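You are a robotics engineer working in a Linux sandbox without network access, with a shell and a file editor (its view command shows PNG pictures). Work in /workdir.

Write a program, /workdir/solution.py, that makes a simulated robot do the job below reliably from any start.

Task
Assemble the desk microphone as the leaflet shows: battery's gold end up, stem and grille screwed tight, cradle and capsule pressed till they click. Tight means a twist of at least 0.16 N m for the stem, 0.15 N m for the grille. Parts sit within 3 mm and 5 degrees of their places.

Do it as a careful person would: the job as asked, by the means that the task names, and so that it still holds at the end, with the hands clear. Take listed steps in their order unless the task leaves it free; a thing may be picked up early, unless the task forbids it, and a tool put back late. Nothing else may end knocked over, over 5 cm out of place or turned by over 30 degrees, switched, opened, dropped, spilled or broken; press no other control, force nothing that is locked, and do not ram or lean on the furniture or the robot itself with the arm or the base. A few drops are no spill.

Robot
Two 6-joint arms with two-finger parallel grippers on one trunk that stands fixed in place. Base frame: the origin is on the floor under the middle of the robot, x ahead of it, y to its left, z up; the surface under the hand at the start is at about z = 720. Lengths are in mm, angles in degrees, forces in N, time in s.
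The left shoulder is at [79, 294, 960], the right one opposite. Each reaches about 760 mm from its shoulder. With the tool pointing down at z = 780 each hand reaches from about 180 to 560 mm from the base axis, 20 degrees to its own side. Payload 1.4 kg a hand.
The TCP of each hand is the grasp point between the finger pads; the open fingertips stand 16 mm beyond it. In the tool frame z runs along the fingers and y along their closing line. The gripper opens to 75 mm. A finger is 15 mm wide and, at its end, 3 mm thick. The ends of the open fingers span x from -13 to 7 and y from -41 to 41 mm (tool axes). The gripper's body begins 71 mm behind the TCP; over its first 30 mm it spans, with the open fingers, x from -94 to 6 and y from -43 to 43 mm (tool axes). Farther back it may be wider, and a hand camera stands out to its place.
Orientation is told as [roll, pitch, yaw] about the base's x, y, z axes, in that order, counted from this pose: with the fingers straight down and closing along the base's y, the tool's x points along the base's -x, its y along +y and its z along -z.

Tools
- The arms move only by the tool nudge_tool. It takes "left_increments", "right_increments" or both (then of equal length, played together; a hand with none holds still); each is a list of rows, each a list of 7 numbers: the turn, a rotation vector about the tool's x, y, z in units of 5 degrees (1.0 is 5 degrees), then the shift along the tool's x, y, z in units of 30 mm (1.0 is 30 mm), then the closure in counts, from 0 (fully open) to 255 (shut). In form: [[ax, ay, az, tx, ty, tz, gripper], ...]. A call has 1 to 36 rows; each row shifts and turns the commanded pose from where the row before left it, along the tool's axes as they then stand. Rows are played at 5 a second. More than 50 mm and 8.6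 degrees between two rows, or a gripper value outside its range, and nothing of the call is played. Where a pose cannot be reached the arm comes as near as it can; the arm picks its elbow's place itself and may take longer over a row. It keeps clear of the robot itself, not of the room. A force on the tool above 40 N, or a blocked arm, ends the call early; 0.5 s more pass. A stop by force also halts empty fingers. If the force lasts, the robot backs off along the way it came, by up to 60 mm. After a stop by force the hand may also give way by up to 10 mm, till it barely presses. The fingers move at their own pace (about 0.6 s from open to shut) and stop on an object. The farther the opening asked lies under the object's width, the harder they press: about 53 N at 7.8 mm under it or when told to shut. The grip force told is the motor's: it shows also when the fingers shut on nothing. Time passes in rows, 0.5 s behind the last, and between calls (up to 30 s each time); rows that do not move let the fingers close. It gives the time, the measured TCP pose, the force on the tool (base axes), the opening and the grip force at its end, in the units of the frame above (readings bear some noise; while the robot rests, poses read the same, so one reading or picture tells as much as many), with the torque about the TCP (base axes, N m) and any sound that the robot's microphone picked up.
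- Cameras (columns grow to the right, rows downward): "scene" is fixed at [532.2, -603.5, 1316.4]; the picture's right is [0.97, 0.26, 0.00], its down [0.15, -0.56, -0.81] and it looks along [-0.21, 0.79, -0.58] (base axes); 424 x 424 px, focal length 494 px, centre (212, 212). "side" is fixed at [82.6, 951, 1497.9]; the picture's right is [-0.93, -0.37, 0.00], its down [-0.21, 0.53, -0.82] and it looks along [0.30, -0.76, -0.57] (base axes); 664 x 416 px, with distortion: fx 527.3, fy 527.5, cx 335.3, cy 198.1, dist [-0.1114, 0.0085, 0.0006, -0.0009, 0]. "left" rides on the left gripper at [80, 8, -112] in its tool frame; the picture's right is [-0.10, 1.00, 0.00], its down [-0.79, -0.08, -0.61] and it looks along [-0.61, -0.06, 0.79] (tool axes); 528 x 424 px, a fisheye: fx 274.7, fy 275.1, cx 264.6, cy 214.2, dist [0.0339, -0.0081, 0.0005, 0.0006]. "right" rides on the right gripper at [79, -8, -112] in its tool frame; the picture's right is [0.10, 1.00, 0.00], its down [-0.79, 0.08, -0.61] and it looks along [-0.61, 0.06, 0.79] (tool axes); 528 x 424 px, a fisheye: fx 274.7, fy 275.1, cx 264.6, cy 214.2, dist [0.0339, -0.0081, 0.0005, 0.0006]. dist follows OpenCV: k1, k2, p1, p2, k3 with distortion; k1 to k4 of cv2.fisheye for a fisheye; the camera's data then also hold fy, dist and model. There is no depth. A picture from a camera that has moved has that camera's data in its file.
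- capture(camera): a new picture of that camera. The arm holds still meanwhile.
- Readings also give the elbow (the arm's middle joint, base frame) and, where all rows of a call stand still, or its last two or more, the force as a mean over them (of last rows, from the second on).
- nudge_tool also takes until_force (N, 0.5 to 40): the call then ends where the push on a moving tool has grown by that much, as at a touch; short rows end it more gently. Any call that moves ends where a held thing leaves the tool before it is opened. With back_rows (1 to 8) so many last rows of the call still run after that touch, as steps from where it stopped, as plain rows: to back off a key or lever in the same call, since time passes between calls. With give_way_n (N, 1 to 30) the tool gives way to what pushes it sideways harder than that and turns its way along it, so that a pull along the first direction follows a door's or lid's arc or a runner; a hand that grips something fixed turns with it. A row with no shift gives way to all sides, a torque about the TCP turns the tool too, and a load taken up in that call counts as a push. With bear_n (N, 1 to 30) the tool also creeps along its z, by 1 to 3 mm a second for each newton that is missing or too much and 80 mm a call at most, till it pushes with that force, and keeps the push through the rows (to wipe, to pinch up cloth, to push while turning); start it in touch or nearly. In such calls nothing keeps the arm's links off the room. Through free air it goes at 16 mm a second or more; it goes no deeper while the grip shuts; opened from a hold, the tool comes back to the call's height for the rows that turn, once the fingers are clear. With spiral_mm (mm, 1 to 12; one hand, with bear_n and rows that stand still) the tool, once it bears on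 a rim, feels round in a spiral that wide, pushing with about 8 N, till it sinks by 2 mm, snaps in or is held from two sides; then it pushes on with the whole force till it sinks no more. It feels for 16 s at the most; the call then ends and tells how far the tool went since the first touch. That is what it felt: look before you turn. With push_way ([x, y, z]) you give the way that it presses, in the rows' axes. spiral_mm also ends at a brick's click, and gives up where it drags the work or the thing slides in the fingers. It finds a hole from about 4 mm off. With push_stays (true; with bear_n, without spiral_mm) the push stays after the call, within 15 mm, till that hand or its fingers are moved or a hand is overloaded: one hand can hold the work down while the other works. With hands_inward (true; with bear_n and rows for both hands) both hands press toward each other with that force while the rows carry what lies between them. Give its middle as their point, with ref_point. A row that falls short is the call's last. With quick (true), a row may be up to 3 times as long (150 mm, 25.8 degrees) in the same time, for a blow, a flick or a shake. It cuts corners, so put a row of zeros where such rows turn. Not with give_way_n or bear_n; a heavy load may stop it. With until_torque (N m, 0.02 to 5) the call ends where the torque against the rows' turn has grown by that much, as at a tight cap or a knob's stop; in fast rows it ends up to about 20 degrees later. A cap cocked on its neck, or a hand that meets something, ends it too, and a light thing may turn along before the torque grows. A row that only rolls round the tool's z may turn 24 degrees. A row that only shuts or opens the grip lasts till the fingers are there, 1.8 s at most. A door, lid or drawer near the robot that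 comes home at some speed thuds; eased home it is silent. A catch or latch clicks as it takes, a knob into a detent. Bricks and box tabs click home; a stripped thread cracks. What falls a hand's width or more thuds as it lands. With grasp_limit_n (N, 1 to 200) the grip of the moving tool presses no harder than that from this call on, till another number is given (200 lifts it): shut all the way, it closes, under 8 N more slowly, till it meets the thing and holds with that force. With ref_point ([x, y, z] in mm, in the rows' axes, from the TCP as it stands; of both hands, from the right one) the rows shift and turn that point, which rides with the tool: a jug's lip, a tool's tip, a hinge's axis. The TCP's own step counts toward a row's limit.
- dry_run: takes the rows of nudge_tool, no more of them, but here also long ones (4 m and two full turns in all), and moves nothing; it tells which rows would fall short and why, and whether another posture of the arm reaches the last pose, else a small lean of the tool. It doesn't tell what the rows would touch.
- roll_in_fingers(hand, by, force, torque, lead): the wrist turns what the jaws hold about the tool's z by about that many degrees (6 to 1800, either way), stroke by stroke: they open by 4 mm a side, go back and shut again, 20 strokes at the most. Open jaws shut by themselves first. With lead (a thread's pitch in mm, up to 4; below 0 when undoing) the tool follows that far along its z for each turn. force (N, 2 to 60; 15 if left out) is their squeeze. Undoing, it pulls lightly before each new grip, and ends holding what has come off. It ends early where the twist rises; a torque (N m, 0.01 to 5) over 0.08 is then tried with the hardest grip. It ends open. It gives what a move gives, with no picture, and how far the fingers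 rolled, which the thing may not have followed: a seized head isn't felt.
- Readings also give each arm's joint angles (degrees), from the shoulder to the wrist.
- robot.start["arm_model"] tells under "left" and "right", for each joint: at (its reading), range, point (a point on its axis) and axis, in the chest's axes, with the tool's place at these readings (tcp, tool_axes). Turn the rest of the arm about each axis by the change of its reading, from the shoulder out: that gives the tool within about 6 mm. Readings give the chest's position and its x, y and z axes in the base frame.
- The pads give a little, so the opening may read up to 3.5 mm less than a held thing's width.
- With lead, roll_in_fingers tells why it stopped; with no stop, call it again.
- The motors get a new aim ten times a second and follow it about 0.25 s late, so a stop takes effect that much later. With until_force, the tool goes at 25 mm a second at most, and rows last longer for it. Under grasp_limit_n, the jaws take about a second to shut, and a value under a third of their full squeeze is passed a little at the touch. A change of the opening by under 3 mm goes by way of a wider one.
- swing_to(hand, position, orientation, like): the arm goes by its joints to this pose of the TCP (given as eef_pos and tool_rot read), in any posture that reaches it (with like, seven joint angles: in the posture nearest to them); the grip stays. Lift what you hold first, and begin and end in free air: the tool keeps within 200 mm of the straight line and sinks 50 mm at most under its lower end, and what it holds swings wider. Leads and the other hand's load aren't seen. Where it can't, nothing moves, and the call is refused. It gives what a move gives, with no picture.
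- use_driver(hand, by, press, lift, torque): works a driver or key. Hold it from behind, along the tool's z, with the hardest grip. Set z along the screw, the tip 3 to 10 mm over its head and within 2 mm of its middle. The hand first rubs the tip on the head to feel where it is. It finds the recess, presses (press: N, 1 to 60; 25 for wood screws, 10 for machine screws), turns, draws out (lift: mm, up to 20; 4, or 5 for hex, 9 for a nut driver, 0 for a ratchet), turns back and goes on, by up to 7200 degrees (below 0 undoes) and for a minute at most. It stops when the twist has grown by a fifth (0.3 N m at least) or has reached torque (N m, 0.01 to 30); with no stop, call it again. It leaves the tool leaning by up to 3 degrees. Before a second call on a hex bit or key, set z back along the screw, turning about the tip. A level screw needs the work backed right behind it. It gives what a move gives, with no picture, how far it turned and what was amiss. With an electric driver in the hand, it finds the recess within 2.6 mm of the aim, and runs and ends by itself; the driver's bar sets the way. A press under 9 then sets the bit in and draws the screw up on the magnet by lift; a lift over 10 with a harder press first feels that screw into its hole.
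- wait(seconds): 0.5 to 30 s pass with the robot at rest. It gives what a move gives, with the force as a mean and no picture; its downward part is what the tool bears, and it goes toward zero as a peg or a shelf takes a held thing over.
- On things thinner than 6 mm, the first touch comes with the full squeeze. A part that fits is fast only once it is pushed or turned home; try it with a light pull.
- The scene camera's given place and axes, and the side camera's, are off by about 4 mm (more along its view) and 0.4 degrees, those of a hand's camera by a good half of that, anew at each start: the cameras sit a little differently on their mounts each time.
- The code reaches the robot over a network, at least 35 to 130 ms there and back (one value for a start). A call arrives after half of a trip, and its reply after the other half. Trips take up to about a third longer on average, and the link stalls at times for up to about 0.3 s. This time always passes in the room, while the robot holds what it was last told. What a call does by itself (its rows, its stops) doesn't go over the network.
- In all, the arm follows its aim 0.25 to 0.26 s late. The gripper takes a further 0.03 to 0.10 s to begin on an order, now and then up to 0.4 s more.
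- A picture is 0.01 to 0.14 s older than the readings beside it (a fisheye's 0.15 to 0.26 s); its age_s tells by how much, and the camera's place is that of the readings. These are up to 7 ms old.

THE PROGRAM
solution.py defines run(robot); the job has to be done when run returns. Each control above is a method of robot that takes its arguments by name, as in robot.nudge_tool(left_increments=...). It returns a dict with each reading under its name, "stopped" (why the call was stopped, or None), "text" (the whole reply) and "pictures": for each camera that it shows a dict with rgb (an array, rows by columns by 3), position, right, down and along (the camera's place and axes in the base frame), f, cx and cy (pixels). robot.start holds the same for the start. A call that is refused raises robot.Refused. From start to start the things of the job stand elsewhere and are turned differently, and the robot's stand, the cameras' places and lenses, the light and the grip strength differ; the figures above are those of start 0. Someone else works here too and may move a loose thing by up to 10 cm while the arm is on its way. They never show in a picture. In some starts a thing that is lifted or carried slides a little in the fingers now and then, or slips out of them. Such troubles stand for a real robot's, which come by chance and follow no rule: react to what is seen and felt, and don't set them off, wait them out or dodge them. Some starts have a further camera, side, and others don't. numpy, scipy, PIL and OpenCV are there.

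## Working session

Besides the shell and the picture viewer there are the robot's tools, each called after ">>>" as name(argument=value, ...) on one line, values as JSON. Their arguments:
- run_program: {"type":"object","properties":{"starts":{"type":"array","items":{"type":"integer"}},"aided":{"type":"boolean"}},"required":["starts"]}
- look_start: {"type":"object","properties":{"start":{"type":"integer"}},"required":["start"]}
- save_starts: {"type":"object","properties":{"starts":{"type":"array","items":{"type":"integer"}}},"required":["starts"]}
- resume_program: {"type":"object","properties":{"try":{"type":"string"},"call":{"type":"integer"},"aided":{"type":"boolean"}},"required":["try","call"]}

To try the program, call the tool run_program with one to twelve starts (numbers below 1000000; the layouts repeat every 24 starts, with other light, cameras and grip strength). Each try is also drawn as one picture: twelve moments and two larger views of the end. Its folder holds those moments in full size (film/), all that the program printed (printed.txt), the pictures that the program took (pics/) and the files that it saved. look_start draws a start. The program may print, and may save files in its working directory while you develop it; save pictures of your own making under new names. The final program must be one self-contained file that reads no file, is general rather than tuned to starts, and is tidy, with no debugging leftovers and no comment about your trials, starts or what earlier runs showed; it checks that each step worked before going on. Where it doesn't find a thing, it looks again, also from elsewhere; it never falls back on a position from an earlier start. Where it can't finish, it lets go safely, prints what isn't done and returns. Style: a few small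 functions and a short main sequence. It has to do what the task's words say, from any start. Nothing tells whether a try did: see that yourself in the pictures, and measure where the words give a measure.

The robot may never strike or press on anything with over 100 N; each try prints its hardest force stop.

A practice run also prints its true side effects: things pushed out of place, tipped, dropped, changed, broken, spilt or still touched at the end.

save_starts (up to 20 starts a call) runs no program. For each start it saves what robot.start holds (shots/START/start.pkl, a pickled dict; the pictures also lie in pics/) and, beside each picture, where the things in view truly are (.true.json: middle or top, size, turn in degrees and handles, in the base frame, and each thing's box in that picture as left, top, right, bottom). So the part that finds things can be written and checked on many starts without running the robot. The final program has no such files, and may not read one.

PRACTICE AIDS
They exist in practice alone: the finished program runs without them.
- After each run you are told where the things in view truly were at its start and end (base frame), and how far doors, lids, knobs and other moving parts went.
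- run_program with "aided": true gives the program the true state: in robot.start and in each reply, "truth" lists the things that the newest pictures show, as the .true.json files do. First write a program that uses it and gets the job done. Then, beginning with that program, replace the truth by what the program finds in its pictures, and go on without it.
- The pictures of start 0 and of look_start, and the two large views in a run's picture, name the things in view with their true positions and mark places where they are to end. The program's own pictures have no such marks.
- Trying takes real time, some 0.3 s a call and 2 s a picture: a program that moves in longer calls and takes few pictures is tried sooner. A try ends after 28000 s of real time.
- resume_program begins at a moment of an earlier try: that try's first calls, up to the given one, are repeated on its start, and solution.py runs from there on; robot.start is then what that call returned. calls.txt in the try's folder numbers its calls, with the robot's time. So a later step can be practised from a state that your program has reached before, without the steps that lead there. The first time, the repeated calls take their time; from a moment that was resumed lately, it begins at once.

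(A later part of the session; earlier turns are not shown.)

```bash
cd /workdir; cat src/a_geom.py; cat src/b_vision.py
```

```text
"""Assembles the desk microphone with two light arms and their hand cameras.

Lengths are in mm, angles in degrees, poses are 4x4 matrices in the base frame.
The arms' readings are some degrees off, so every picture is matched against edge models of the
parts, and a Kalman filter estimates the parts' poses and each arm's errors together.
"""
import itertools

import cv2
import numpy as np
from scipy.spatial import ConvexHull
from scipy.spatial.transform import Rotation

TABLE_Z = 720.0
X, Y, Z = np.eye(3)
RANDOM = np.random.default_rng(0)


class Trouble(Exception):
    """A step did not work."""


# ---------------------------------------------------------------------------------- poses

def frame(shift=(0, 0, 0), turn=(0, 0, 0)):
    """Pose(s) from shift(s) and rotation vector(s)."""
    shift, turn = np.broadcast_arrays(np.asarray(shift, float), np.asarray(turn, float))
    pose = np.zeros(shift.shape[:-1] + (4, 4))
    rotation = Rotation.from_rotvec(np.radians(turn).reshape(-1, 3))
    pose[..., :3, :3] = rotation.as_matrix().reshape(shift.shape + (3,))
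    pose[..., :3, 3], pose[..., 3, 3] = shift, 1
    return pose


def spin(axis, angle):
    return frame(turn=np.multiply.outer(angle, axis))


def turn_of(pose):
    return Rotation.from_matrix(pose[..., :3, :3]).as_rotvec(degrees=True)


def carry(pose, points):
    """Points (n, 3) given in the frame of pose(s), in the frame that those are given in."""
    return points @ np.swapaxes(pose[..., :3, :3], -1, -2) + pose[..., None, :3, 3]


def inv(pose):
    return np.linalg.inv(pose)


def norm(vectors):
    return np.linalg.norm(vectors, axis=-1)


def adjoint(pose):
    """Maps a small shift and turn along a pose's own axes to the same about the base's origin."""
    axes = pose[:3, :3]
    lever = np.radians(np.cross(pose[:3, 3], axes.T).T)
    return np.block([[axes, lever], [np.zeros((3, 3)), axes]])


def between(start, end, shares):
    """Poses on the straight way from start to end."""
    shares = np.asarray(shares, float)[:, None]
    poses = start @ frame(turn=shares * turn_of(inv(start) @ end))
    poses[:, :3, 3] += shares * (end[:3, 3] - start[:3, 3])
    return poses


def raised(pose, height):
    return frame(np.multiply.outer(height, Z)) @ pose


# --------------------------------------------------------------------------------- shapes

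def ring(radius, z, centre=(0, 0), count=32):
    angles = np.linspace(0, 2 * np.pi, count, endpoint=False)
    return np.c_[radius * np.cos(angles) + centre[0], radius * np.sin(angles) + centre[1],
                 np.full(count, z)]


def lathe(*profile, centre=(0, 0)):
    return np.vstack([ring(radius, z, centre) for radius, z in profile])


def oblong(x0, x1, y0, y1, z, corner=0.0):
    """A level rectangle with rounded corners."""
    arc = ring(corner, z, count=16) if corner else np.tile([0.0, 0, z], (16, 1))
    centres = [(x1 - corner, y1 - corner), (x0 + corner, y1 - corner),
               (x0 + corner, y0 + corner), (x1 - corner, y0 + corner)]
    return np.array([arc[(4 * k + j) % 16] + [*centres[k], 0] for k in range(4) for j in range(5)])


def box(x0, x1, y0, y1, z0, z1):
    return np.array(list(itertools.product((x0, x1), (y0, y1), (z0, z1))), float)


def along(start, end, spacing):
    """Rows of (point, direction) along a line."""
    length = norm(end - start)
    count = max(1, round(length / spacing))
    return [[*(start + (end - start) * (k + 0.5) / count), *((end - start) / length)]
            for k in range(count) if length > 0.1]


class Shape:
    """Convex solids, and closed lines on them that show as edges."""

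    def __init__(self, solids, lines=(), sunk=(), spacing=3.0, outlined=True):
        self.solids = [np.array(solid, float) for solid in solids]
        self.planes, edges = [], []
        for solid in self.solids:
            hull = ConvexHull(solid)
            self.planes.append(np.unique(hull.equations.round(3), axis=0))
            for face, k in itertools.product(range(len(hull.simplices) * outlined), range(3)):
                other = hull.neighbors[face, k]
                sides = hull.equations[[face, other], :3]
                if other > face and sides[0] @ sides[1] < 0.9999:
                    ends = solid[np.delete(hull.simplices[face], k)]
                    edges += [[*row, *sides.ravel(), 1.5] for row in along(*ends, spacing)]
        for depth, group in ((1.5, lines), (10, sunk)):
            for line in map(np.array, group):
                for ends in zip(line, np.roll(line, -1, axis=0)[:len(line) - (len(line) == 2)]):
                    edges += [[*row, *Z, *-Z, depth] for row in along(*ends, spacing)]
        self.edges = np.array(edges).reshape(-1, 13)
        self.height = max(solid[:, 2].max() for solid in self.solids)

    def edges_from(self, eye):
        """Points, directions and depths below the surface of the lines and the outline."""
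        view = eye - self.edges[:, :3]
        one, other = ((view * self.edges[:, k:k + 3]).sum(1) for k in (6, 9))
        edges = self.edges[one * other < 0]
        return edges[:, :3], edges[:, 3:6], edges[:, 12]

    def hides(self, points, eye, depths, grown):
        """Whether the solids, grown by so much, stand between the eye and the points."""
        view = eye - points
        starts = points + view * (depths / norm(view))[:, None]
        hidden = np.zeros(len(points), bool)
        for planes in self.planes:
            rate = view @ planes[:, :3].T + 1e-9
            crossing = (grown - planes[:, 3] - starts @ planes[:, :3].T) / rate
            enter = np.where(rate < 0, crossing, 0).max(1).clip(0)
            hidden |= enter < np.where(rate > 0, crossing, 1).min(1).clip(None, 1)
        return hidden

    def distance(self, points):
        """A lower bound on the points' distance from the solids."""
        result = np.full(points.shape[:-1], np.inf)
        for solid, planes in zip(self.solids, self.planes):
            gap = norm(np.maximum(0, np.maximum(solid.min(0) - points, points - solid.max(0))))
            near = gap < 40
            faces = (points[near] @ planes[:, :3].T + planes[:, 3]).max(-1)
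            gap[near] = np.where(faces > 0, np.maximum(faces, gap[near]), faces)
            result = np.minimum(result, gap)
        return result


def finger(side):
    """A finger in the tool's frame, with its pad in the plane y = 0."""
    tip = [(-8, 0, 15.4), (5.3, 0, 15.4), (5.4, 2.1, 15.4), (-8, 2.1, 15.4)]
    waist = [(-29, 0, -16.7), (7.6, 0, -16.7), (7.6, 6.1, -16.7), (-29, 6.1, -16.7)]
    root = [(-52, 0, -50), (7.9, 0, -50), (7.9, 19.8, -50), (-52, 19.8, -50)]
    lines = [[(-7.7, 0, 13.9), (-39.4, 0, -32)], [(5.44, 2.2, 14.24), (7.61, 6.12, -16.7)],
             [(7.61, 6.12, -16.7), (7.88, 19.79, -49.9)], [(-5.9, 0.23, 15), (-0.9, 0.35, 15.36)]]
    solids = [tip + waist, waist + root, box(-94, 11, 0, 23, -72, -50)]
    return Shape([np.array(solid) * (1, side, 1) for solid in solids],
                 [np.array(line) * (1, side, 1) for line in lines], outlined=False)


STUD, SOCKET, PLATE = 11.5, -46.5, 17.5       # on the foot: two places along its y, and its top
SHEET = np.array([(-210.4, -60.3, 4.7), (210.4, -60.3, 4.7), (210.4, 17.2, 295), (-210.4, 17.2, 295)])
DISC = [carry(frame((0, 0, 146), (90, 0, 0)), ring(30, z)) for z in (-3.8, 3.8)]
SHAPES = {
    "foot": Shape([np.vstack([oblong(-w, w, -w - 11.6, w + 11.6, z, 12)
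                              for w, z in ((51, 0), (52, 1.5), (52, 15.8), (50.5, PLATE))]),
                   lathe((4.8, PLATE), (4.8, 29), (4, 30), centre=(0, STUD))],
                  [oblong(-6.6, 6.6, SOCKET - 4.6, SOCKET + 4.6, PLATE)], spacing=5),
    "stem": Shape([lathe((13, 0), (13, 35.3), (12.4, 36)), lathe((5.9, 36), (5.9, 46.8), (4.8, 48))],
                  [ring(12.5, 36), ring(4.8, 48, count=12)]),
    "cradle": Shape([lathe((25, 0), (26.7, 5), (26.7, 40.7))], [ring(22.1, 41), ring(26.7, 40.7)]),
    "body": Shape([lathe((20, 0), (20.9, 1.3), (20.9, 59), (19.5, 61)), lathe((18.5, 61), (18.5, 70.9))],
                  [ring(13.65, 70.8), ring(18.4, 70.9)], sunk=[ring(7.5, 64, count=16)]),
    "battery": Shape([lathe((6.9, 0.4), (6.9, 48.7))], [ring(6.75, 48.7, count=16), ring(6.95, 33.6, count=16)]),
    "capsule": Shape([lathe((12.9, 0), (12.9, 30), (11, 32))], [ring(10.5, 32.1)]),
    "sleeve": Shape([lathe((17.4, 0), (17.4, 29.2), (15, 32))], [ring(17.4, 29.2)]),
    "grille": Shape([lathe((22, 0), (22, 43.4), (19, 47))], [ring(19, 47), ring(21.9, 43.4)]),
    "shield": Shape([box(-6, 6, -4, 4, 0, 24), box(-3.3, 3.3, -3.3, 3.3, 24, 117), np.vstack(DISC)],
                    spacing=4),
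    "holder": Shape([np.vstack([oblong(-86, 38, -18, 18, z, 4) for z in (0, 16.2)])],
                    [oblong(-86, 38, -18, 18, 16.2, 4), ring(7.5, 16.2, (-66, 0), 16)], spacing=6),
    "leaflet": Shape([np.vstack([SHEET, oblong(-210, 210, -60, 60, 0)])], [SHEET], spacing=12,
                     outlined=False),
}
FINGERS = {side: finger(side) for side in (-1, 1)}
PALM = Shape([box(-94, 8, -45, 45, -101, -58)], outlined=False)


# ------------------------------------------------------------------------------- pictures

class Picture:
    """A hand camera's fisheye picture, prepared for finding edges."""

    def __init__(self, data):
        self.data = data
        self.rgb = cv2.GaussianBlur(data["rgb"].astype(np.float32) / 255, (0, 0), 0.6)
        self.size = np.array(self.rgb.shape[1::-1])
        self.slopes = [cv2.Sobel(self.rgb, cv2.CV_32F, *order, ksize=1) / 2 for order in ((1, 0), (0, 1))]
        gain = 1 / (0.25 + cv2.blur(self.rgb.max(2), (9, 9)))
        across = [norm(self.slopes[0] * np.float32(np.cos(a)) + self.slopes[1] * np.float32(np.sin(a))) * gain
                  for a in np.arange(8) * np.pi / 8]
        clear = [np.maximum(across[k] - across[k - 4], 0) for k in range(8)]
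        self.edginess = np.array([cv2.GaussianBlur(c / (c + 0.03), (0, 0), 0.7) for c in clear])

    def project(self, points):
        """Pixels of points in the camera's frame."""
        data = self.data
        radius = norm(points[..., :2]) + 1e-9
        angle = np.arctan2(radius, points[..., 2])
        scale = angle * np.polyval([*data["dist"][::-1], 1], np.minimum(angle, 1.4) ** 2) / radius
        return points[..., :2] * scale[..., None] * (data["f"], data["fy"]) + (data["cx"] - 0.5, data["cy"] - 0.5)

    def shows(self, pixels):
        offset = np.abs(pixels - self.size / 2)
        return (offset < self.size / 2 - 4).all(-1) & (norm(offset) < 0.55 * self.size[0])

    def at(self, layers, layer, pixels):
        column, row = np.moveaxis(np.rint(pixels).clip(0, self.size - 1).astype(int), -1, 0)
        return layers[layer, row, column]

    def edge_score(self, pixels, normals):
        """How clearly the picture has an edge across each normal (0 to 1)."""
        bins = np.rint(np.arctan2(normals[..., 1], normals[..., 0]) * 8 / np.pi).astype(int) % 8
        return self.at(self.edginess, bins, pixels)

    def nearest_edges(self, pixels, normals, reach):
        """How far along each normal the best edge lies, and how much to trust it."""
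        steps = np.arange(-reach - 1, reach + 1.1, 0.5)
        probes = (pixels[:, None] + steps[:, None] * normals[:, None]).astype(np.float32)
        dx, dy = (cv2.remap(slope, probes, None, cv2.INTER_LINEAR) for slope in self.slopes)
        nx, ny = normals.T[..., None, None]
        across, lengthwise = norm(dx * nx + dy * ny), norm(dy * nx - dx * ny)
        mid = across[:, 2:-2]
        peak = (mid >= across[:, 1:-3]) & (mid > across[:, 3:-1]) & (mid > 1.5 * lengthwise[:, 2:-2])
        best = (peak * np.sqrt(mid) * np.exp(-0.5 * (steps[2:-2] / reach) ** 2)).argmax(1) + 2
        before, top, after = (across[np.arange(len(best)), best + k] for k in (-2, 0, 2))
        offsets = steps[best] + (0.5 * (before - after) / (before - 2 * top + after - 1e-9)).clip(-0.5, 0.5)
        return offsets, peak.any(1) * ((top - 0.008) / 0.04).clip(0, 1)


# --------------------------------------------------------------------------------- filter

class Filter:
    """The joint covariance of all that is estimated."""

    def __init__(self):
        self.covariance, self.members = np.zeros((0, 0)), []

    def add(self, member, spread):
        count = len(self.covariance)
        self.covariance = np.pad(self.covariance, (0, len(spread)))
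        self.members.append(member)
        index = np.arange(count, count + len(spread))
        self.loosen(index, spread)
        return index

    def loosen(self, index, spread, kept=0.0):
        """Keeps a share of these values' errors, and adds new ones."""
        self.covariance[:, index] *= kept
        self.covariance.T[:, index] *= kept
        self.covariance[index, index] += np.square(spread)

    def nudge(self, step):
        for member in self.members:
            member.nudge(step[member.index])

    def gain(self, rows):
        spread = self.covariance @ rows.T
        return np.linalg.solve(rows @ spread + np.eye(len(rows)), spread.T).T


class Body:
    """Something rigid whose pose is estimated, on its parent (None: the room)."""

    def __init__(self, name, shape, estimate):
        self.name, self.shape, self.estimate = name, shape, estimate
        self.parent, self.local, self.known, self.missed = None, np.eye(4), False, 0
        self.index = estimate.add(self, np.zeros(6))

    @property
    def pose(self):
        return self.parent.pose @ self.local if self.parent else self.local

    def put(self, parent, local, spread):
        self.parent, self.local, self.known, self.missed = parent, local, True, 0
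        self.estimate.loosen(self.index, spread)

    def slacken(self, spread):
        """Lets the body have shifted and turned by so much in its parent's frame."""
        root = adjoint(inv(self.local)) * spread
        self.estimate.covariance[np.ix_(self.index, self.index)] += root @ root.T

    def nudge(self, step):
        self.local = self.local @ frame(step[:3], step[3:])

    def motion(self):
        """How the body moves with each estimated value."""
        motion = self.parent.motion() if self.parent else np.zeros((6, len(self.estimate.covariance)))
        motion[:, self.index] += adjoint(self.pose)
        return motion


class Sighting:
    """A body's visible edges in one picture."""

    def __init__(self, body, camera, picture, others):
        self.body, self.camera, self.picture = body, camera, picture
        view = inv(camera.pose) @ body.pose
        points, directions, depths = body.shape.edges_from(inv(view)[:3, 3])
        keep = picture.shows(picture.project(carry(view, points)))
        total = len(points)
        for other in others:
            points, directions, depths = points[keep], directions[keep], depths[keep]
            there = inv(other.pose)
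            grown = 2.0 if other.name == "hand" and body.name != "hand" else -0.6
            keep = ~other.shape.hides(carry(there @ body.pose, points), (there @ camera.pose)[:3, 3], depths, grown)
        self.points, self.directions = points[keep], directions[keep]
        self.share, self.quality = keep.sum() / max(total, 1), 0.0

    def linearise(self):
        """Pixels, edge normals, the pixels' change with the body's pose, and that pose's change
        with each estimated value."""
        view, project = inv(self.camera.pose) @ self.body.pose, self.picture.project
        pixels = project(carry(view, self.points))
        ahead = project(carry(view, self.points + 0.1 * self.directions)) - pixels
        normals = ahead[:, ::-1] * (1, -1) / (norm(ahead)[:, None] + 1e-12)
        steps = 0.01 * np.eye(6)
        change = (project(carry(view @ frame(steps[:, :3], steps[:, 3:]), self.points)) - pixels) / 0.01
        motion = adjoint(inv(self.body.pose)) @ (self.body.motion() - self.camera.motion())
        return pixels, normals, change, motion

    def search(self, covariance):
        """The best fitting among the body's likely poses, as a step, and its edge score."""
        pixels, normals, change, motion = self.linearise()
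        values, vectors = np.linalg.eigh(motion @ covariance @ motion.T)
        root = vectors * np.sqrt(values.clip(0))
        change = np.tensordot(root.T, change, 1)
        blur = np.sqrt((change ** 2).sum((0, 2)).mean())
        best = np.zeros(6)
        for width, count in ((1.6, int(np.clip(40 * blur ** 2, 100, 5000))), (3 / max(blur, 3), 300), (1 / max(blur, 2), 200)):
            tries = best + np.vstack([np.zeros(6), RANDOM.normal(0, width, (count, 6))])
            scores = self.picture.edge_score(pixels + np.tensordot(tries, change, 1), normals).mean(1)
            winner = np.argmax(scores - 0.003 * (tries ** 2).sum(1))
            best = tries[winner]
        return root @ best, scores[winner]

    def equations(self, reach, step=np.zeros(6)):
        """Six weighted equations on the estimated values, from the edges near the body's."""
        pixels, normals, change, motion = self.linearise()
        slopes = (change * normals).sum(-1).T
        offsets, trust = self.picture.nearest_edges(pixels + np.tensordot(step, change, 1), normals, reach)
        self.quality = np.mean(trust.clip(0, 0.3) / 0.3 * (abs(offsets) < 0.8))
        weights = trust / (1 + (3 * offsets / reach) ** 2) ** 2
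        weights = np.sqrt(weights / (1 + weights.sum() / 30)) / 0.35
        basis, triangle = np.linalg.qr(slopes * weights[:, None])
        return triangle @ motion, basis.T @ (weights * (offsets + slopes @ step))


def absorb(estimate, camera, picture, bodies):
    """Corrects the estimate by a picture. Returns the sightings of what should show in it."""
    prior, moved, seen, sightings = estimate.covariance.copy(), 0, [], {}
    for body in bodies:
        if not len(body.shape.edges):
            continue
        others = [other for other in bodies if not other.name == body.name == "hand"]
        sighting = Sighting(body, camera, picture, others)
        if len(sighting.points) < 14:
            continue
        sightings[body] = sighting
        step, sighting.score = sighting.search(estimate.covariance)
        rows, misses = sighting.equations(2, step)
        if sighting.score > 0.2 and sighting.quality > 0.3:
            gain = estimate.gain(rows)
            estimate.nudge(gain @ misses)
            estimate.covariance -= gain @ rows @ estimate.covariance
            moved = moved + gain @ misses
            seen.append(sighting)
    if seen:
        estimate.covariance = prior
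        for reach in (2.5, 2, 1.5, 1.5):
            rows, misses = map(np.concatenate, zip(*(sighting.equations(reach) for sighting in seen)))
            gain = estimate.gain(rows)
            step = gain @ (misses + rows @ moved) - moved
            estimate.nudge(step)
            moved = moved + step
        posterior = prior - gain @ rows @ prior
        estimate.covariance = (posterior + posterior.T) / 2
    for sighting in sightings.values():
        sighting.seen = sighting in seen
    return sightings
```

```bash
cd /workdir; cat src/c_arm.py; cat src/d_move.py
```

```text
# ----------------------------------------------------------------------------------- arms

DOWN = spin(Y, 180)                           # the tool pointing down, closing along y
AXES = np.array([Z, Y, Y, Y, X, Z])
LINKS = np.array([(0, 0, 0), (20, 0, 0), (0, 0, 264), (245, 0, 60), (0, 0, -74), (0, 0, 0)], float)
FLANGE = frame((-44, 0, -166.3)) @ DOWN
LIMITS = np.array([(-140, 140), (-88, 118), (-76, 85), (-178, -2), (-88, 88), (-118, 118)], float)


def joint_frames(joints):
    """The frames of the six joints and the tool, from the arm's mount."""
    frames, pose = [], np.eye(4)
    for link, axis, angle in zip(LINKS, AXES, np.moveaxis(joints, -1, 0)):
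        pose = pose @ frame(link, np.multiply.outer(angle, axis))
        frames.append(pose)
    return np.stack(frames + [pose @ FLANGE], axis=-3)


def joints_for(tool):
    """Joint angles for tool pose(s) given from the arm's mount; out of reach, the elbow's is -90."""
    wrist = tool @ inv(FLANGE)
    x, y, z = np.moveaxis(wrist[..., :3, 3], -1, 0)
    swivel = np.degrees(np.arctan2(y, x))
    m = spin(Z, -swivel) @ wrist
    pitch = np.arctan2(m[..., 0, 2], m[..., 2, 2])
    out = np.hypot(x, y) - LINKS[1, 0] - LINKS[4, 2] * np.sin(pitch)
    up = z - LINKS[4, 2] * np.cos(pitch)
    upper, fore = norm(LINKS[2:4])
    cosine = (out ** 2 + up ** 2 - upper ** 2 - fore ** 2) / (2 * upper * fore)
    bend = np.arccos(cosine.clip(-1, 1))
    shoulder = np.arctan2(out, up) - np.arctan2(fore * np.sin(bend), upper + fore * np.cos(bend))
    elbow = np.where(cosine < 1, bend - np.arctan2(LINKS[3, 0], LINKS[3, 2]), -np.pi / 2)
    angles = [shoulder, elbow, pitch - shoulder - elbow, np.arcsin(-m[..., 1, 2].clip(-1, 1)),
              np.arctan2(m[..., 1, 0], m[..., 1, 1])]
    return np.stack([swivel, *map(np.degrees, angles)], axis=-1)


def sag_levers(joints):
    """The lever (m) of the hand's weight about each joint."""
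    frames = joint_frames(joints)
    hand = carry(frames[..., 6, :, :], np.array([(-44.0, 0, -125)]))
    axes = (frames[..., :6, :3, :3] @ AXES[..., None])[..., 0]
    return (np.cross(hand - frames[..., :6, :3, 3], -Z) * axes).sum(-1) / 1000


class Kinematics:
    """An arm's estimated errors: joint offsets, sag, play and the shift of its mount."""

    OFFSETS, SAG, PLAY, SHIFT = slice(0, 6), slice(6, 12), slice(12, 18), slice(18, 21)
    PLAY_SPREAD = np.array([0.25, 0.12, 0.18, 0.3, 0.3, 0.3])

    def __init__(self, side, estimate, start):
        self.side, self.estimate = side, estimate
        swivel, shoulder = np.array(start["arm_model"][side]["point"][:2]) + start["chest position"]
        self.mount = np.array([*swivel[:2], shoulder[2]])
        self.errors = np.zeros(21)
        self.errors[self.SAG], self.joints = (0, 1, 2, 8, 8, 0), np.zeros(6)
        self.index = estimate.add(self, np.r_[1, 1, 1, 3, 2, 2.5, 0, 1, 2, 6, 6, 0, self.PLAY_SPREAD, 10, 6, 6])
        self.take(start)

    def take(self, reading):
        axes = Rotation.from_euler("xyz", reading[f"{self.side}_tool_rot"], degrees=True)
        self.read = frame(reading[f"{self.side}_eef_pos"], axes.as_rotvec(degrees=True)) @ DOWN
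        joints = joints_for(frame(-self.mount) @ self.read)
        kept = 1 / (1 + abs(joints - self.joints) / 4)
        self.joints, self.levers = joints, sag_levers(joints)
        self.errors[self.PLAY] *= kept
        self.estimate.loosen(self.index[self.PLAY], self.PLAY_SPREAD * np.sqrt(1 - kept ** 2), kept)
        self.nudge(0)

    def bends(self, levers):
        return self.errors[self.OFFSETS] + self.errors[self.SAG] * levers + self.errors[self.PLAY]

    def nudge(self, step):
        self.errors += step
        self.base = frame(self.mount + self.errors[self.SHIFT])
        self.frames = self.base @ joint_frames(self.joints + self.bends(self.levers))
        self.pose = self.frames[6]

    def motion(self):
        turns = np.array([adjoint(pose)[:, 3:] @ axis for pose, axis in zip(self.frames, AXES)]).T
        motion = np.zeros((6, len(self.estimate.covariance)))
        motion[:, self.index] = np.hstack([turns, turns * self.levers, turns, np.eye(6, 3)])
        return motion

    def solve(self, poses):
        """The true joint angles that put the tool at these poses."""
        return joints_for(inv(self.base) @ poses)

    def readings_at(self, joints):
        """What the joints and the tool's pose read at these true joint angles."""
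        joints = joints - self.bends(sag_levers(joints))
        return joints, frame(self.mount) @ joint_frames(joints)[..., 6, :, :]


def camera_pose(data):
    axes = Rotation.from_matrix(np.array([data["right"], data["down"], data["along"]]).T)
    return frame(data["position"], axes.as_rotvec(degrees=True))


def beads(start, end, radius):
    """Balls (x, y, z, radius) that cover a rod."""
    count = int(norm(np.subtract(end, start)) / (1.2 * radius)) + 2
    return [[*point, radius] for point in np.linspace(start, end, count)]


def hand_balls(width):
    """Balls that cover the gripper and its camera, in the tool's frame."""
    balls = beads((-44, 0, -100), (-44, 0, -170), 33) + beads((0, 0, -122), (70, 0, -122), 10)
    for y in (-27, 0, 27):
        balls += beads((-77, y, -85), (-11, y, -85), 20)
    for z, front, back, radius in ((13, -6, 3, 2.5), (8, -9, 3, 3), (2, -13, 3, 3.5), (-6, -18, 3, 4),
                                   (-15, -24, 3, 5), (-27, -30, 1, 7), (-41, -38, -1, 10), (-58, -82, -2, 13)):
        for y in np.array((-1, 1)) * (width / 2 + 0.7 * radius):
            balls += beads((front, y, z), (back, y, z), radius)
    return np.array(balls + [[92, 0, -122, 25]])


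LINK_BALLS = {2: np.array(beads((0, 0, 30), (245, 0, 60), 34)),
              4: np.array([(64, 0, 0, 40), (35, 0, 0, 36), (-10, 0, 0, 36), (0, 0, 74, 42)], float)}
PLATFORM = Shape([box(-100, 160, -450, 450, 780, 858)]
                 + [lathe((75, 858), (75, 1000), centre=(60, y)) for y in (-300, 300)], outlined=False)


def stance(point, heading, pitch=0):
    """The tool's pose at a point, with its fingers swung from straight down toward the heading."""
    return frame(point, np.multiply.outer(heading, Z)) @ spin(Y, -np.asarray(pitch)) @ DOWN


class Arm:
    """Moves one arm to true poses, clear of what is known, and looks through its camera."""

    def __init__(self, robot, side, world):
        self.robot, self.side, self.world = robot, side, world
        self.kin = Kinematics(side, world.estimate, robot.start)
        self.camera = Body("camera", None, world.estimate)
        mounted = inv(self.kin.read) @ camera_pose(robot.start["pictures"][side])
        self.camera.put(self.kin, mounted, [2.3] * 3 + [0.25] * 3)
        self.hand = [Body("hand", shape, world.estimate) for shape in (FINGERS[-1], FINGERS[1], PALM)]
        self.rest = stance((240, 1.35 * self.kin.mount[1], 1000), 0)
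        self.closure, self.held = 0, None
        self.take(robot.start)

    @property
    def pose(self):
        return self.kin.pose

    def reads(self, name):
        return np.array(self.reading[f"{self.side}_{name}"])

    def take(self, reading):
        self.reading = reading
        self.kin.take(reading)
        for body, side in zip(self.hand, (-1, 1, 0)):
            body.put(self.kin, frame(side * self.reads("width") / 2 * Y), [0, 0.3 * abs(side), 0, 0, 0, 0])

    def balls(self, joints, width):
        """Centres and radii of balls that cover the arm and what it holds."""
        frames = self.kin.base @ joint_frames(joints)
        groups = [(6, hand_balls(width)), *LINK_BALLS.items()]
        if self.held:
            groups.append((6, np.pad(carry(self.held.local, self.held.shape.edges[::9, :3]), ((0, 0), (0, 1)))))
        centres = [carry(frames[..., link, :, :], balls[:, :3]) for link, balls in groups]
        return np.concatenate(centres, -2), np.concatenate([balls[:, 3] for _, balls in groups])

    def gaps(self, joints, width, ignored=()):
        """Each ball's distance from the nearest obstacle."""
        centres, radii = self.balls(joints, width)
        gaps = np.minimum(centres[..., 2] - TABLE_Z, PLATFORM.distance(centres) + 8)
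        for body in self.world.bodies:
            if body.known and body is not self.held and body not in ignored:
                gaps = np.minimum(gaps, body.shape.distance(carry(inv(body.pose), centres)))
        for other in self.world.arms:
            if other is not self:
                theirs, sizes = other.balls(other.kin.joints, 75)
                gaps = np.minimum(gaps, (norm(centres[..., None, :] - theirs[sizes > 24]) - 75).min(-1))
        return gaps - radii

    def slack(self, joints):
        """How far the joints are from their limits."""
        read = joints - self.kin.bends(sag_levers(joints))
        return np.minimum(read - LIMITS[:, 0], LIMITS[:, 1] - read).min(-1)

    def room(self, poses, width, ignored=()):
        """How well the arm fits at these poses: 0 is touching or out of reach, 1 is ample."""
        joints = self.kin.solve(poses)
        room = (self.slack(joints) / 16).clip(0, 1)
        reached = room > 0
        if reached.any():
            gaps = self.gaps(joints[reached], width, ignored)
            ample = np.full(gaps.shape[-1], 30.0)
            hand = hand_balls(width)
            ample[:len(hand)] = np.interp(-hand[:, 2], (-13, 60, 120), (6, 20, 30))
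            room[reached] = np.minimum(room[reached], (gaps / ample).min(-1))
        return room

    def play(self, steps, **options):
        """Plays steps, each a pose in the frame of the one before."""
        rows = [[*turn_of(step) / 5, *step[:3, 3] / 30, self.closure] for step in steps]
        reply = self.robot.nudge_tool(**{f"{self.side}_increments": np.array(rows).tolist()}, **options)
        self.take(reply)
        return reply

    def follow(self, joints, **options):
        """Goes through true joint angles, a row for each."""
        poses = np.array([self.kin.read, *self.kin.readings_at(joints)[1]])
        steps = inv(poses[:-1]) @ poses[1:]
        for first in range(0, len(steps), 36):
            reply = self.play(steps[first:first + 36], **options)
            if reply["stopped"]:
                break
        return reply

    def line(self, goal, pace=12, **options):
        way = inv(self.pose) @ goal
        count = int(max(norm(way[:3, 3]) / pace, norm(turn_of(way)) / 5)) + 1
        return self.follow(self.kin.solve(between(self.pose, goal, np.arange(1, count + 1) / count)), **options)

    def settle(self, goal, tolerance=1.0, tries=4):
        """Moves to a near pose and makes up for the joints' friction."""
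        for _ in range(tries):
            miss = inv(goal) @ self.pose
            if norm(miss[:3, 3]) < tolerance and norm(turn_of(miss)) < 0.6 * tolerance:
                break
            self.line(goal)

    def leg(self, start, end, pace):
        """Joint angles from start to end, setting off and arriving gently."""
        poses = joint_frames(np.linspace(start, end, 6))[:, 6]
        steps = inv(poses[:-1]) @ poses[1:]
        count = int(7.9 * max(norm(steps[:, :3, 3]).max(), 6 * norm(turn_of(steps)).max()) / pace) + 2
        return start + np.outer(np.sin(np.arange(1, count + 1) * np.pi / 2 / count) ** 2, end - start)

    def way_to(self, goal, margin, detours):
        """The corners of a short way to the goal, in joint angles, or None."""
        ends, width = self.kin.solve(np.array([self.pose, goal])), self.reads("width")
        places, leasts = self.balls(ends, width)[0], self.gaps(ends, width)

        def clear(start, end):
            joints = self.leg(start, end, 22)
            gone = norm(self.balls(joints, width)[0][:, None] - places)
            needed = np.minimum(leasts.min(1)[:, None] - 2 + 0.01 * margin * gone, margin).min(1)
            return (self.gaps(joints, width) > needed).all()

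        def near(pose, end):
            inward = (self.kin.mount - pose[:3, 3]) * (1, 1, 0)
            shifts = RANDOM.uniform((-0.05, 0), (0.4, 260), (detours, 2)) @ np.array([inward, Z])
            shifts += RANDOM.normal(0, 0.15, (detours, 3)) * norm(shifts)[:, None]
            poses = frame(shifts) @ pose @ frame(np.outer(RANDOM.uniform(-40, 0, detours), Z))
            joints = self.kin.solve(poses @ spin(Y, RANDOM.normal(0, 0.08, detours) * norm(shifts)))
            return [end] + [via for via in joints[self.slack(joints) > 4] if clear(end, via)]

        ways = [np.array([ends[0], out, back, ends[1]])
                for out, back in itertools.product(near(self.pose, ends[0]), near(goal, ends[1]))]
        ways.sort(key=lambda way: norm(np.diff(way, axis=0) * (4, 4, 3, 2, 2, 1)).sum())
        return next((way for way in ways[:40] + ways[40::len(ways) // 150 + 1] if clear(*way[1:3])), None)

    def travel(self, goal):
        """Goes to a pose by a way that keeps clear of everything."""
        for margin, detours in ((25, 0), (25, 25), (18, 60), (8, 120)):
            way = self.way_to(goal, margin, detours)
            if way is not None:
                legs = [self.leg(*ends, 36) for ends in zip(way, way[1:]) if norm(ends[1] - ends[0]) > 0]
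                stopped = self.follow(np.vstack(legs))["stopped"] if legs else None
                if stopped:
                    raise Trouble(f"the {self.side} arm was {stopped}")
                return self.settle(goal, 2.0, 2)
        raise Trouble(f"the {self.side} arm has no clear way")

    def set_grip(self, width, **options):
        self.closure = float(np.clip(255 * (1 - width / 75), 0, 255))
        return self.play([np.eye(4)], **options)

    def look(self):
        picture = Picture(self.robot.capture(camera=self.side)["pictures"][self.side])
        bodies = self.hand + [body for body in self.world.bodies if body.known]
        return picture, absorb(self.world.estimate, self.camera, picture, bodies)
```

```bash
cd /workdir; cat tools/h.py; echo ------; cat tools/m.py; echo ------; cat solution.py; echo -----; cat tools/t13.py; echo ----; cat tools/t14.py; cat tools/build.sh tools/last.sh tools/mont.py; ls shots/0 shots/0/pics; ls start0 start0/pics
```

```text
# dev harness for mechanics tests
import sys,os,pickle,time; sys.path.insert(0,'/workdir/tools')
from mic import *
from replay import NAMES,true_pose,show
np.set_printoptions(precision=2,suppress=True,linewidth=220)
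class Rec:
    def __init__(s,robot): s._r=robot; s.start=robot.start; s.Refused=robot.Refused; s.n=0; s.truth={}; s.note(robot.start); s.verbose=False
    def note(s,r):
        for t in r.get('truth',[]):
            if t['name']=='leaflet' and t['centre'][1]>400: continue
            s.truth[t['name']]=t
    def __getattr__(s,k):
        if k.startswith('_'): raise AttributeError(k)
        def f(**a):
            r=getattr(s._r,k)(**a); s.n+=1; s.note(r)
            if r['stopped']: print('  [%d] STOP'%s.n,r['stopped'])
            return r
        return f
class W:
    def __init__(s,robot):
        s.robot=Rec(robot); s.estimate=Filter(); s.bodies=[Body(n,SHAPES[n],s.estimate) for n in NAMES]; s.p={b.name:b for b in s.bodies}
        s.arms=[Arm(s.robot,h,s) for h in('left','right')]; s.k=0
    def init(s):
        for b in s.bodies:
            if not b.known and NAMES[b.name] in s.robot.truth: b.put(None,true_pose(s.robot.truth,b.name),[1,1,0,0,0,1*(b.name in('foot','holder','shield','leaflet'))])
    def look(s,a,tag=''):
        c0=a.pose.copy();pic,S=a.look(); show(pic,S).save(f'o{s.k:02d}_{tag}.png'); s.k+=1
        print('  look',s.k-1,tag,'jump',(a.pose-c0)[:3,3],' '.join(f"{b.name[:4]}:{g.score:.2f}/{g.quality:.2f}{'' if g.seen else '!'}" for b,g in S.items()))
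        return S
    def save(s,tag):
        r=s.robot._r; s.robot._r=None; R=s.robot.Refused; s.robot.Refused=None
        pickle.dump(s,open(f'/workdir/state_{tag}.pkl','wb')); s.robot._r=r; s.robot.Refused=R; print('saved',tag,'call',s.robot.n)
def restore(tag,robot):
    s=pickle.load(open(f'/workdir/state_{tag}.pkl','rb')); s.robot._r=robot; s.robot.Refused=robot.Refused; return s
def extra(r):
    return [l for l in r['text'].split('\n') if not l.startswith(('left_','right_','chest','left joints','right joints','truth','t:'))]
def st(a,tag=''):
    r=a.reading;h=a.side
    print(tag,'t',r['t'],'pos',a.pose[:3,3],'F',r[h+'_force'],'T',r[h+'_torque'],'w',r[h+'_width'],'g',r[h+'_grip_force'],extra(r))
def tr(w,n): 
    t=w.robot.truth[NAMES[n]];return (t['centre'],t['yaw'],t['tilt'])
------
from h import *
YAWS=np.arange(0,360,10.)
def smooth(r): return r+.05*np.roll(r,1)+.05*np.roll(r,-1)+.05*np.roll(r,2)+.05*np.roll(r,-2)
def pick(w,a,n,h,wd,force,pitch=0,yaws=YAWS,kind=0):
    b=w.p[n];G=stance(h*Z,kind,pitch)
    for o in w.arms:
        if o is not a: o.travel(o.rest)
    c=b.pose@spin(Z,yaws)@G; room=np.minimum(a.room(c,wd+20,[b]),a.room(c@frame(-40*Z),wd+20,[b]))
    y=yaws[smooth(room).argmax()];print(n,'room',room.max())
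    goal=lambda: b.pose@spin(Z,y)@G
    a.set_grip(wd+20);a.travel(goal()@frame(-40*Z));w.look(a,n+'_hover')
    for d in(25,12): a.line(goal()@frame(-d*Z))
    w.look(a,n+'_at')
    for d in(5,0): a.line(goal()@frame(-d*Z))
    a.set_grip(0,grasp_limit_n=force);st(a,'shut');print('   miss',(inv(goal())@a.pose)[:3,3],turn_of(inv(goal())@a.pose))
    l=inv(a.pose)@b.pose@spin(Z,y);l[1,3]=0;b.put(a.kin,l,np.zeros(6));b.slacken([.8,.3,.6,.3,.3,.3]);a.held=b
    a.line(raised(a.pose,30));w.look(a,n+'_held');print('in hand',(l@inv(b.local))[:3,3],turn_of(l@inv(b.local)),tr(w,n))
def over(w,a,n,z,wd,yaws=YAWS,at=STUD):
    b=a.held;f=w.p['foot']
    seat=lambda y,z: f.pose@frame([0,at,z])@spin(Z,y)@inv(b.local)
    a.held=None;room=a.room(seat(yaws,z),wd+14,[b]);a.held=b
    y=yaws[smooth(room).argmax()];print('room',room.max())
    a.travel(seat(y,z+36));w.look(a,n+'_over');E=[]
    for d in(24,15,10,6,3):
        a.line(seat(y,z+d));E.append((inv(f.pose@frame([0,at,z+d]))@b.pose)[:3,3])
        if d in(15,6): w.look(a,n+'_near')
    print('  err',*E);print('  truth',tr(w,n),'est',b.pose[:3,3],'aim',(f.pose@frame([0,at,z]))[:3,3],tr(w,'foot'))
def bear(w,a,force,rows=10,**k):
    r=a.play([np.eye(4)]*rows,bear_n=force,push_way=(a.pose[:3,:3].T@-Z).tolist(),**k);st(a,'bear %d bottom %.1f'%(force,a.held.pose[2,3]-720));return a.held.pose[2,3]-720
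def let(w,a,n,wd,at=STUD):
    b=a.held;z=b.pose[2,3]-720;a.set_grip(wd+14);b.put(w.p['foot'],frame([0,at,z]),[.3,.3,3,0,0,0]);a.held=None
    a.line(raised(a.pose,35));w.look(a,n+'_done');print('DONE',n,tr(w,n),w.robot.truth[NAMES[n]]['foot_top_z'],b.local[:3,3])
def screw(w,R,n,h,wd,y0,y1):
    P=w.p
    c=lambda y,z: R.kin.solve(stance((P['foot'].pose@frame([0,STUD,z]))[:3,3],y))
    R.travel(stance(P[n].pose[:3,3]+(h+40)*Z,y0));R.line(stance(P[n].pose[:3,3]+h*Z,y0))
    for k in range(16):
        z=P[n].local[2,3]+h
        R.follow(c([y0],z));R.set_grip(0,grasp_limit_n=30)
        r=R.follow(c(np.linspace(y0,y1,22)[1:],R.pose[2,3]-720),bear_n=4,until_torque=.2);T=R.reads('torque')[2]
        if n=='grille': w.robot.capture(camera=R.side);print(k,T,tr(w,n),tr(w,'body'),tr(w,'cradle')[1],tr(w,'foot')[1],extra(r))
        if r['stopped']: break
        R.set_grip(wd+14);R.follow(c(np.linspace(y1,y0,22),z));P[n].local[2,3]-=.6
    print('strokes',k+1)
------
import sys; sys.path.insert(0,'/workdir/tools')
from m import *
def run(robot):
    w=restore('f',robot); L,R=w.arms; P=w.p;top=71
    P['battery'].put(P['foot'],frame([0,STUD,105]),[.2,.2,.3,0,0,0])
    b=P['capsule']
    res=[(a.room(b.pose@spin(Z,YAWS)@stance(27*Z,0,p),46,[b]).max(),a.side,p) for a in w.arms for p in(0,15,30,40,-15,-30)];print(res)
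    _,s,p=max(res,key=lambda r:r[0]-abs(r[2])/200);a=L if s=='left' else R
    pick(w,a,'capsule',27,26,200,p);over(w,a,'capsule',157,26);w.save('g')
    for f in(3,6,10,15,20): z=bear(w,a,f,6)
    print({k:v for k,v in a.reading.items() if not k.startswith(('left','right','text','truth'))})
    if z>150: return
    let(w,a,'capsule',26);w.save('h');top=P['capsule'].local[2,3]+32
    pick(w,R,'sleeve',24,35,15,-15);over(w,R,'sleeve',top,35);w.save('i')
    for f in(2,5,10): z=bear(w,R,f,10)
    if z>top-10: return
    let(w,R,'sleeve',35);w.save('j');top=P['sleeve'].local[2,3]+32
    pick(w,R,'grille',32,44,40);over(w,R,'grille',top,44);w.save('k')
    for f in(3,6): z=bear(w,R,f,14)
    if z>top-20: return
    let(w,R,'grille',44);w.save('l')
    screw(w,R,'grille',28,44,100,-60);w.save('m')
-----
import sys; sys.path.insert(0,'/workdir/tools')
from h import *
from t12 import hand,beads
import json,glob
def layout(s):
    th={};other=[]
    for f in glob.glob(f'/workdir/shots/{s}/pics/*.true.json'):
        for t in json.load(open(f))['things']:
            if t['name']=='leaflet' and t['name'] in th and t['centre']!=th['leaflet']['centre']:
                a,b=sorted([t,th['leaflet']],key=lambda t:t['centre'][1]);th['leaflet']=a;th['leaflet2']=b
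            else: th[t['name']]=t
    return th
WR=np.array([[55,0,0,32],[0,0,0,32],[0,0,74,36]],float);FA=np.array(beads((40,0,50),(245,0,60),32))
PLAT=Shape([box(-100,163,-500,500,780,858)],outlined=False)
def clear(side,poses,width,obs):
    base=frame([60,300*side,960]);j=joints_for(inv(base)@poses);fr=base@joint_frames(j);H=hand(width)
    slack=np.minimum(j-LIMITS[:,0],LIMITS[:,1]-j).min(-1);c=np.full(len(poses),-99.);ok=slack>3
    p=np.concatenate([carry(poses[ok],H[:,:3]),carry(fr[ok,4],WR[:,:3]),carry(fr[ok,2],FA[:,:3])],1);r=np.r_[H[:,3],WR[:,3],FA[:,3]]
    g=p[...,2]-720
    for sh,po,m in obs: g=np.minimum(g,sh.distance(carry(inv(po),p))+m)
    c[ok]=(g-r).min(-1) if ok.any() else 0;return c
GR=dict(stem=(24,26,18,25),cradle=(26,54,54,25),body=(52,42,68,40),battery=(48,14,106,50),capsule=(27,26,132,20),sleeve=(24,35,139,35),grille=(32,44,128,52))
PIT=[0,10,20,30,40,50,60,-15,-30,-45];Yw=np.arange(0,360,10.)
def cands(p,pitch): return frame(p,np.outer(Yw,Z))@spin(Y,-pitch)@DOWN
if __name__=='__main__':
  for s in range(24):
    th=layout(s);PO={n:true_pose(th,n) for n in NAMES if NAMES[n] in th}
    obs={n:(SHAPES[n],PO[n],0) for n in PO};obs['plat']=(PLAT,np.eye(4),6)
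    if 'leaflet2' in th: obs['l2']=(SHAPES['leaflet'],frame([*th['leaflet2']['centre'][:2],720],[0,0,th['leaflet2']['yaw']]),0)
    stud=(PO['foot']@frame([0,STUD,0]))[:3,3];print('==',s,'stud',stud[:2].round(),'r',[int(np.hypot(stud[0]-60,stud[1]-300*k)) for k in(1,-1)])
    for n,(h,w,z,up) in GR.items():
        if n not in PO: print(n,'?');continue
        del obs[n];line=f'  {n:8s}';direct=False
        for side in(1,-1):
            a='';b=''
            for pi in PIT:
                c=cands(PO[n][:3,3]+h*Z,pi);k=np.minimum(clear(side,c,w+20,obs.values()),clear(side,c@frame([0,0,-35]),w+20,obs.values()))
                c=cands(stud+(z+h)*Z,pi);m=np.minimum(clear(side,c,w+14,obs.values()),clear(side,raised(c,up),w,obs.values()))
                f=lambda k:'.' if (k>5).sum()==0 else str(min(9,(k>5).sum())) if (k>5).sum()<12 else '#'
                a+=f(k);b+=f(m);direct|=(k>5).any()&(m>5).any()
            line+=f'  {"LR"[side<0]} {a} > {b}'
        if not direct or n in('stem','grille'): print(line,'' if direct else 'RELAY')
    del obs['shield'];line='  shield  '
    for side in(1,-1):
      for kind in(0,90):
        a='';b=''
        for pi in PIT:
            G=np.array([frame([0,0,146 if kind else 158],[0,0,kind+k])@spin(Y,-pi)@DOWN for k in(0,180)]);w=60 if kind else 8
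            c=PO['shield']@G;k=np.minimum(clear(side,c,w+14,obs.values()),clear(side,raised(c,22),w,obs.values()))
            c=PO['foot']@frame([0,SOCKET,4])@G;m=np.minimum(clear(side,c,w+14,obs.values()),clear(side,raised(c,22),w,obs.values()))
            a+=str((k>5).sum()).replace('0','.');b+=str((m>5).sum()).replace('0','.')
        line+=f'  {"LR"[side<0]}{kind} {a}>{b}'
    print(line)
----
from t13 import *
order=list(GR)
HR=dict(stem=(20,46),cradle=(20,46),body=(40,62),battery=(25,56),capsule=(14,38),sleeve=(14,38),grille=(20,50))
rng=np.random.default_rng(0)
for s,n in [(0,'battery'),(1,'sleeve'),(2,'stem'),(3,'sleeve'),(6,'sleeve'),(8,'capsule'),(9,'battery'),(18,'stem'),(17,'stem'),(14,'stem'),(1,'grille'),(8,'sleeve')]:
    th=layout(s);PO={k:true_pose(th,k) for k in NAMES if NAMES[k] in th}
    obs={k:(SHAPES[k],PO[k],0) for k in PO if k not in order[:order.index(n)+1]};obs['plat']=(PLAT,np.eye(4),6)
    if 'leaflet2' in th: obs['l2']=(SHAPES['leaflet'],frame([*th['leaflet2']['centre'][:2],720],[0,0,th['leaflet2']['yaw']]),0)
    print('==',s,n,PO[n][:2,3],'in shield frame',(inv(PO['shield'])@PO[n])[:2,3],'r',[int(np.hypot(PO[n][0,3]-60,PO[n][1,3]-300*k)) for k in(1,-1)])
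    for side in(1,-1):
        N=12000;y=rng.uniform(0,360,N);p=rng.uniform(-60,80,N);h=rng.uniform(*HR[n],N);back=rng.uniform(0,10,N)
        c=frame(PO[n][:3,3]+np.outer(h,Z),np.outer(y,Z))@spin(Y,-p)@DOWN@frame(np.outer(-back*(p>30),Z))
        k=clear(side,c,GR[n][1]+12,obs.values());b=np.argsort(-k)[:2]
        for i in b:
            if k[i]>-20: print('  ','LR'[side<0],'clear %.1f yaw %.0f pitch %.0f h %.0f back %.0f'%(k[i],y[i],p[i],h[i],back[i]),'n>3:',(k>3).sum(),{o:round(float(clear(side,c[i:i+1],GR[n][1]+12,[obs[o]])[0])) for o in obs if clear(side,c[i:i+1],GR[n][1]+12,[obs[o]])[0]<min(k[i]+4,clear(side,c[i:i+1],GR[n][1]+12,[])[0]-.1)})
cd /workdir; cat src/[a-z]_*.py > tools/mic.py
cd /workdir; cut -c1-${1:-210} $(ls -d runs/* | tail -1)/printed.txt | grep -v '^  look' 
import sys
from PIL import Image, ImageDraw
def mont(files,out,cols,scale=1.0,labels=None):
    ims=[Image.open(f).convert('RGB') if isinstance(f,str) else f for f in files]
    if scale!=1: ims=[i.resize((int(i.width*scale),int(i.height*scale)),Image.LANCZOS) for i in ims]
    w=max(i.width for i in ims);h=max(i.height for i in ims)
    rows=(len(ims)+cols-1)//cols
    M=Image.new('RGB',(w*cols,h*rows))
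    for k,i in enumerate(ims):
        M.paste(i,((k%cols)*w,(k//cols)*h))
        t=labels[k] if labels else (files[k][-28:] if isinstance(files[k],str) else str(k))
        ImageDraw.Draw(M).text(((k%cols)*w+3,(k//cols)*h+3),t,fill=(255,255,0))
    M.save(out)
if __name__=='__main__':
    mont(sys.argv[4:],sys.argv[1],int(sys.argv[2]),float(sys.argv[3]))
shots/0:
pics
start.pkl

shots/0/pics:
000_left.json
000_left.png
000_left.true.json
000_right.json
000_right.png
000_right.true.json
000_scene.json
000_scene.png
000_scene.true.json
000_side.json
000_side.png
000_side.true.json
start0:
pics

start0/pics:
000_left.json
000_left.png
000_right.json
000_right.png
000_scene.json
000_scene.png
000_side.json
000_side.png
```

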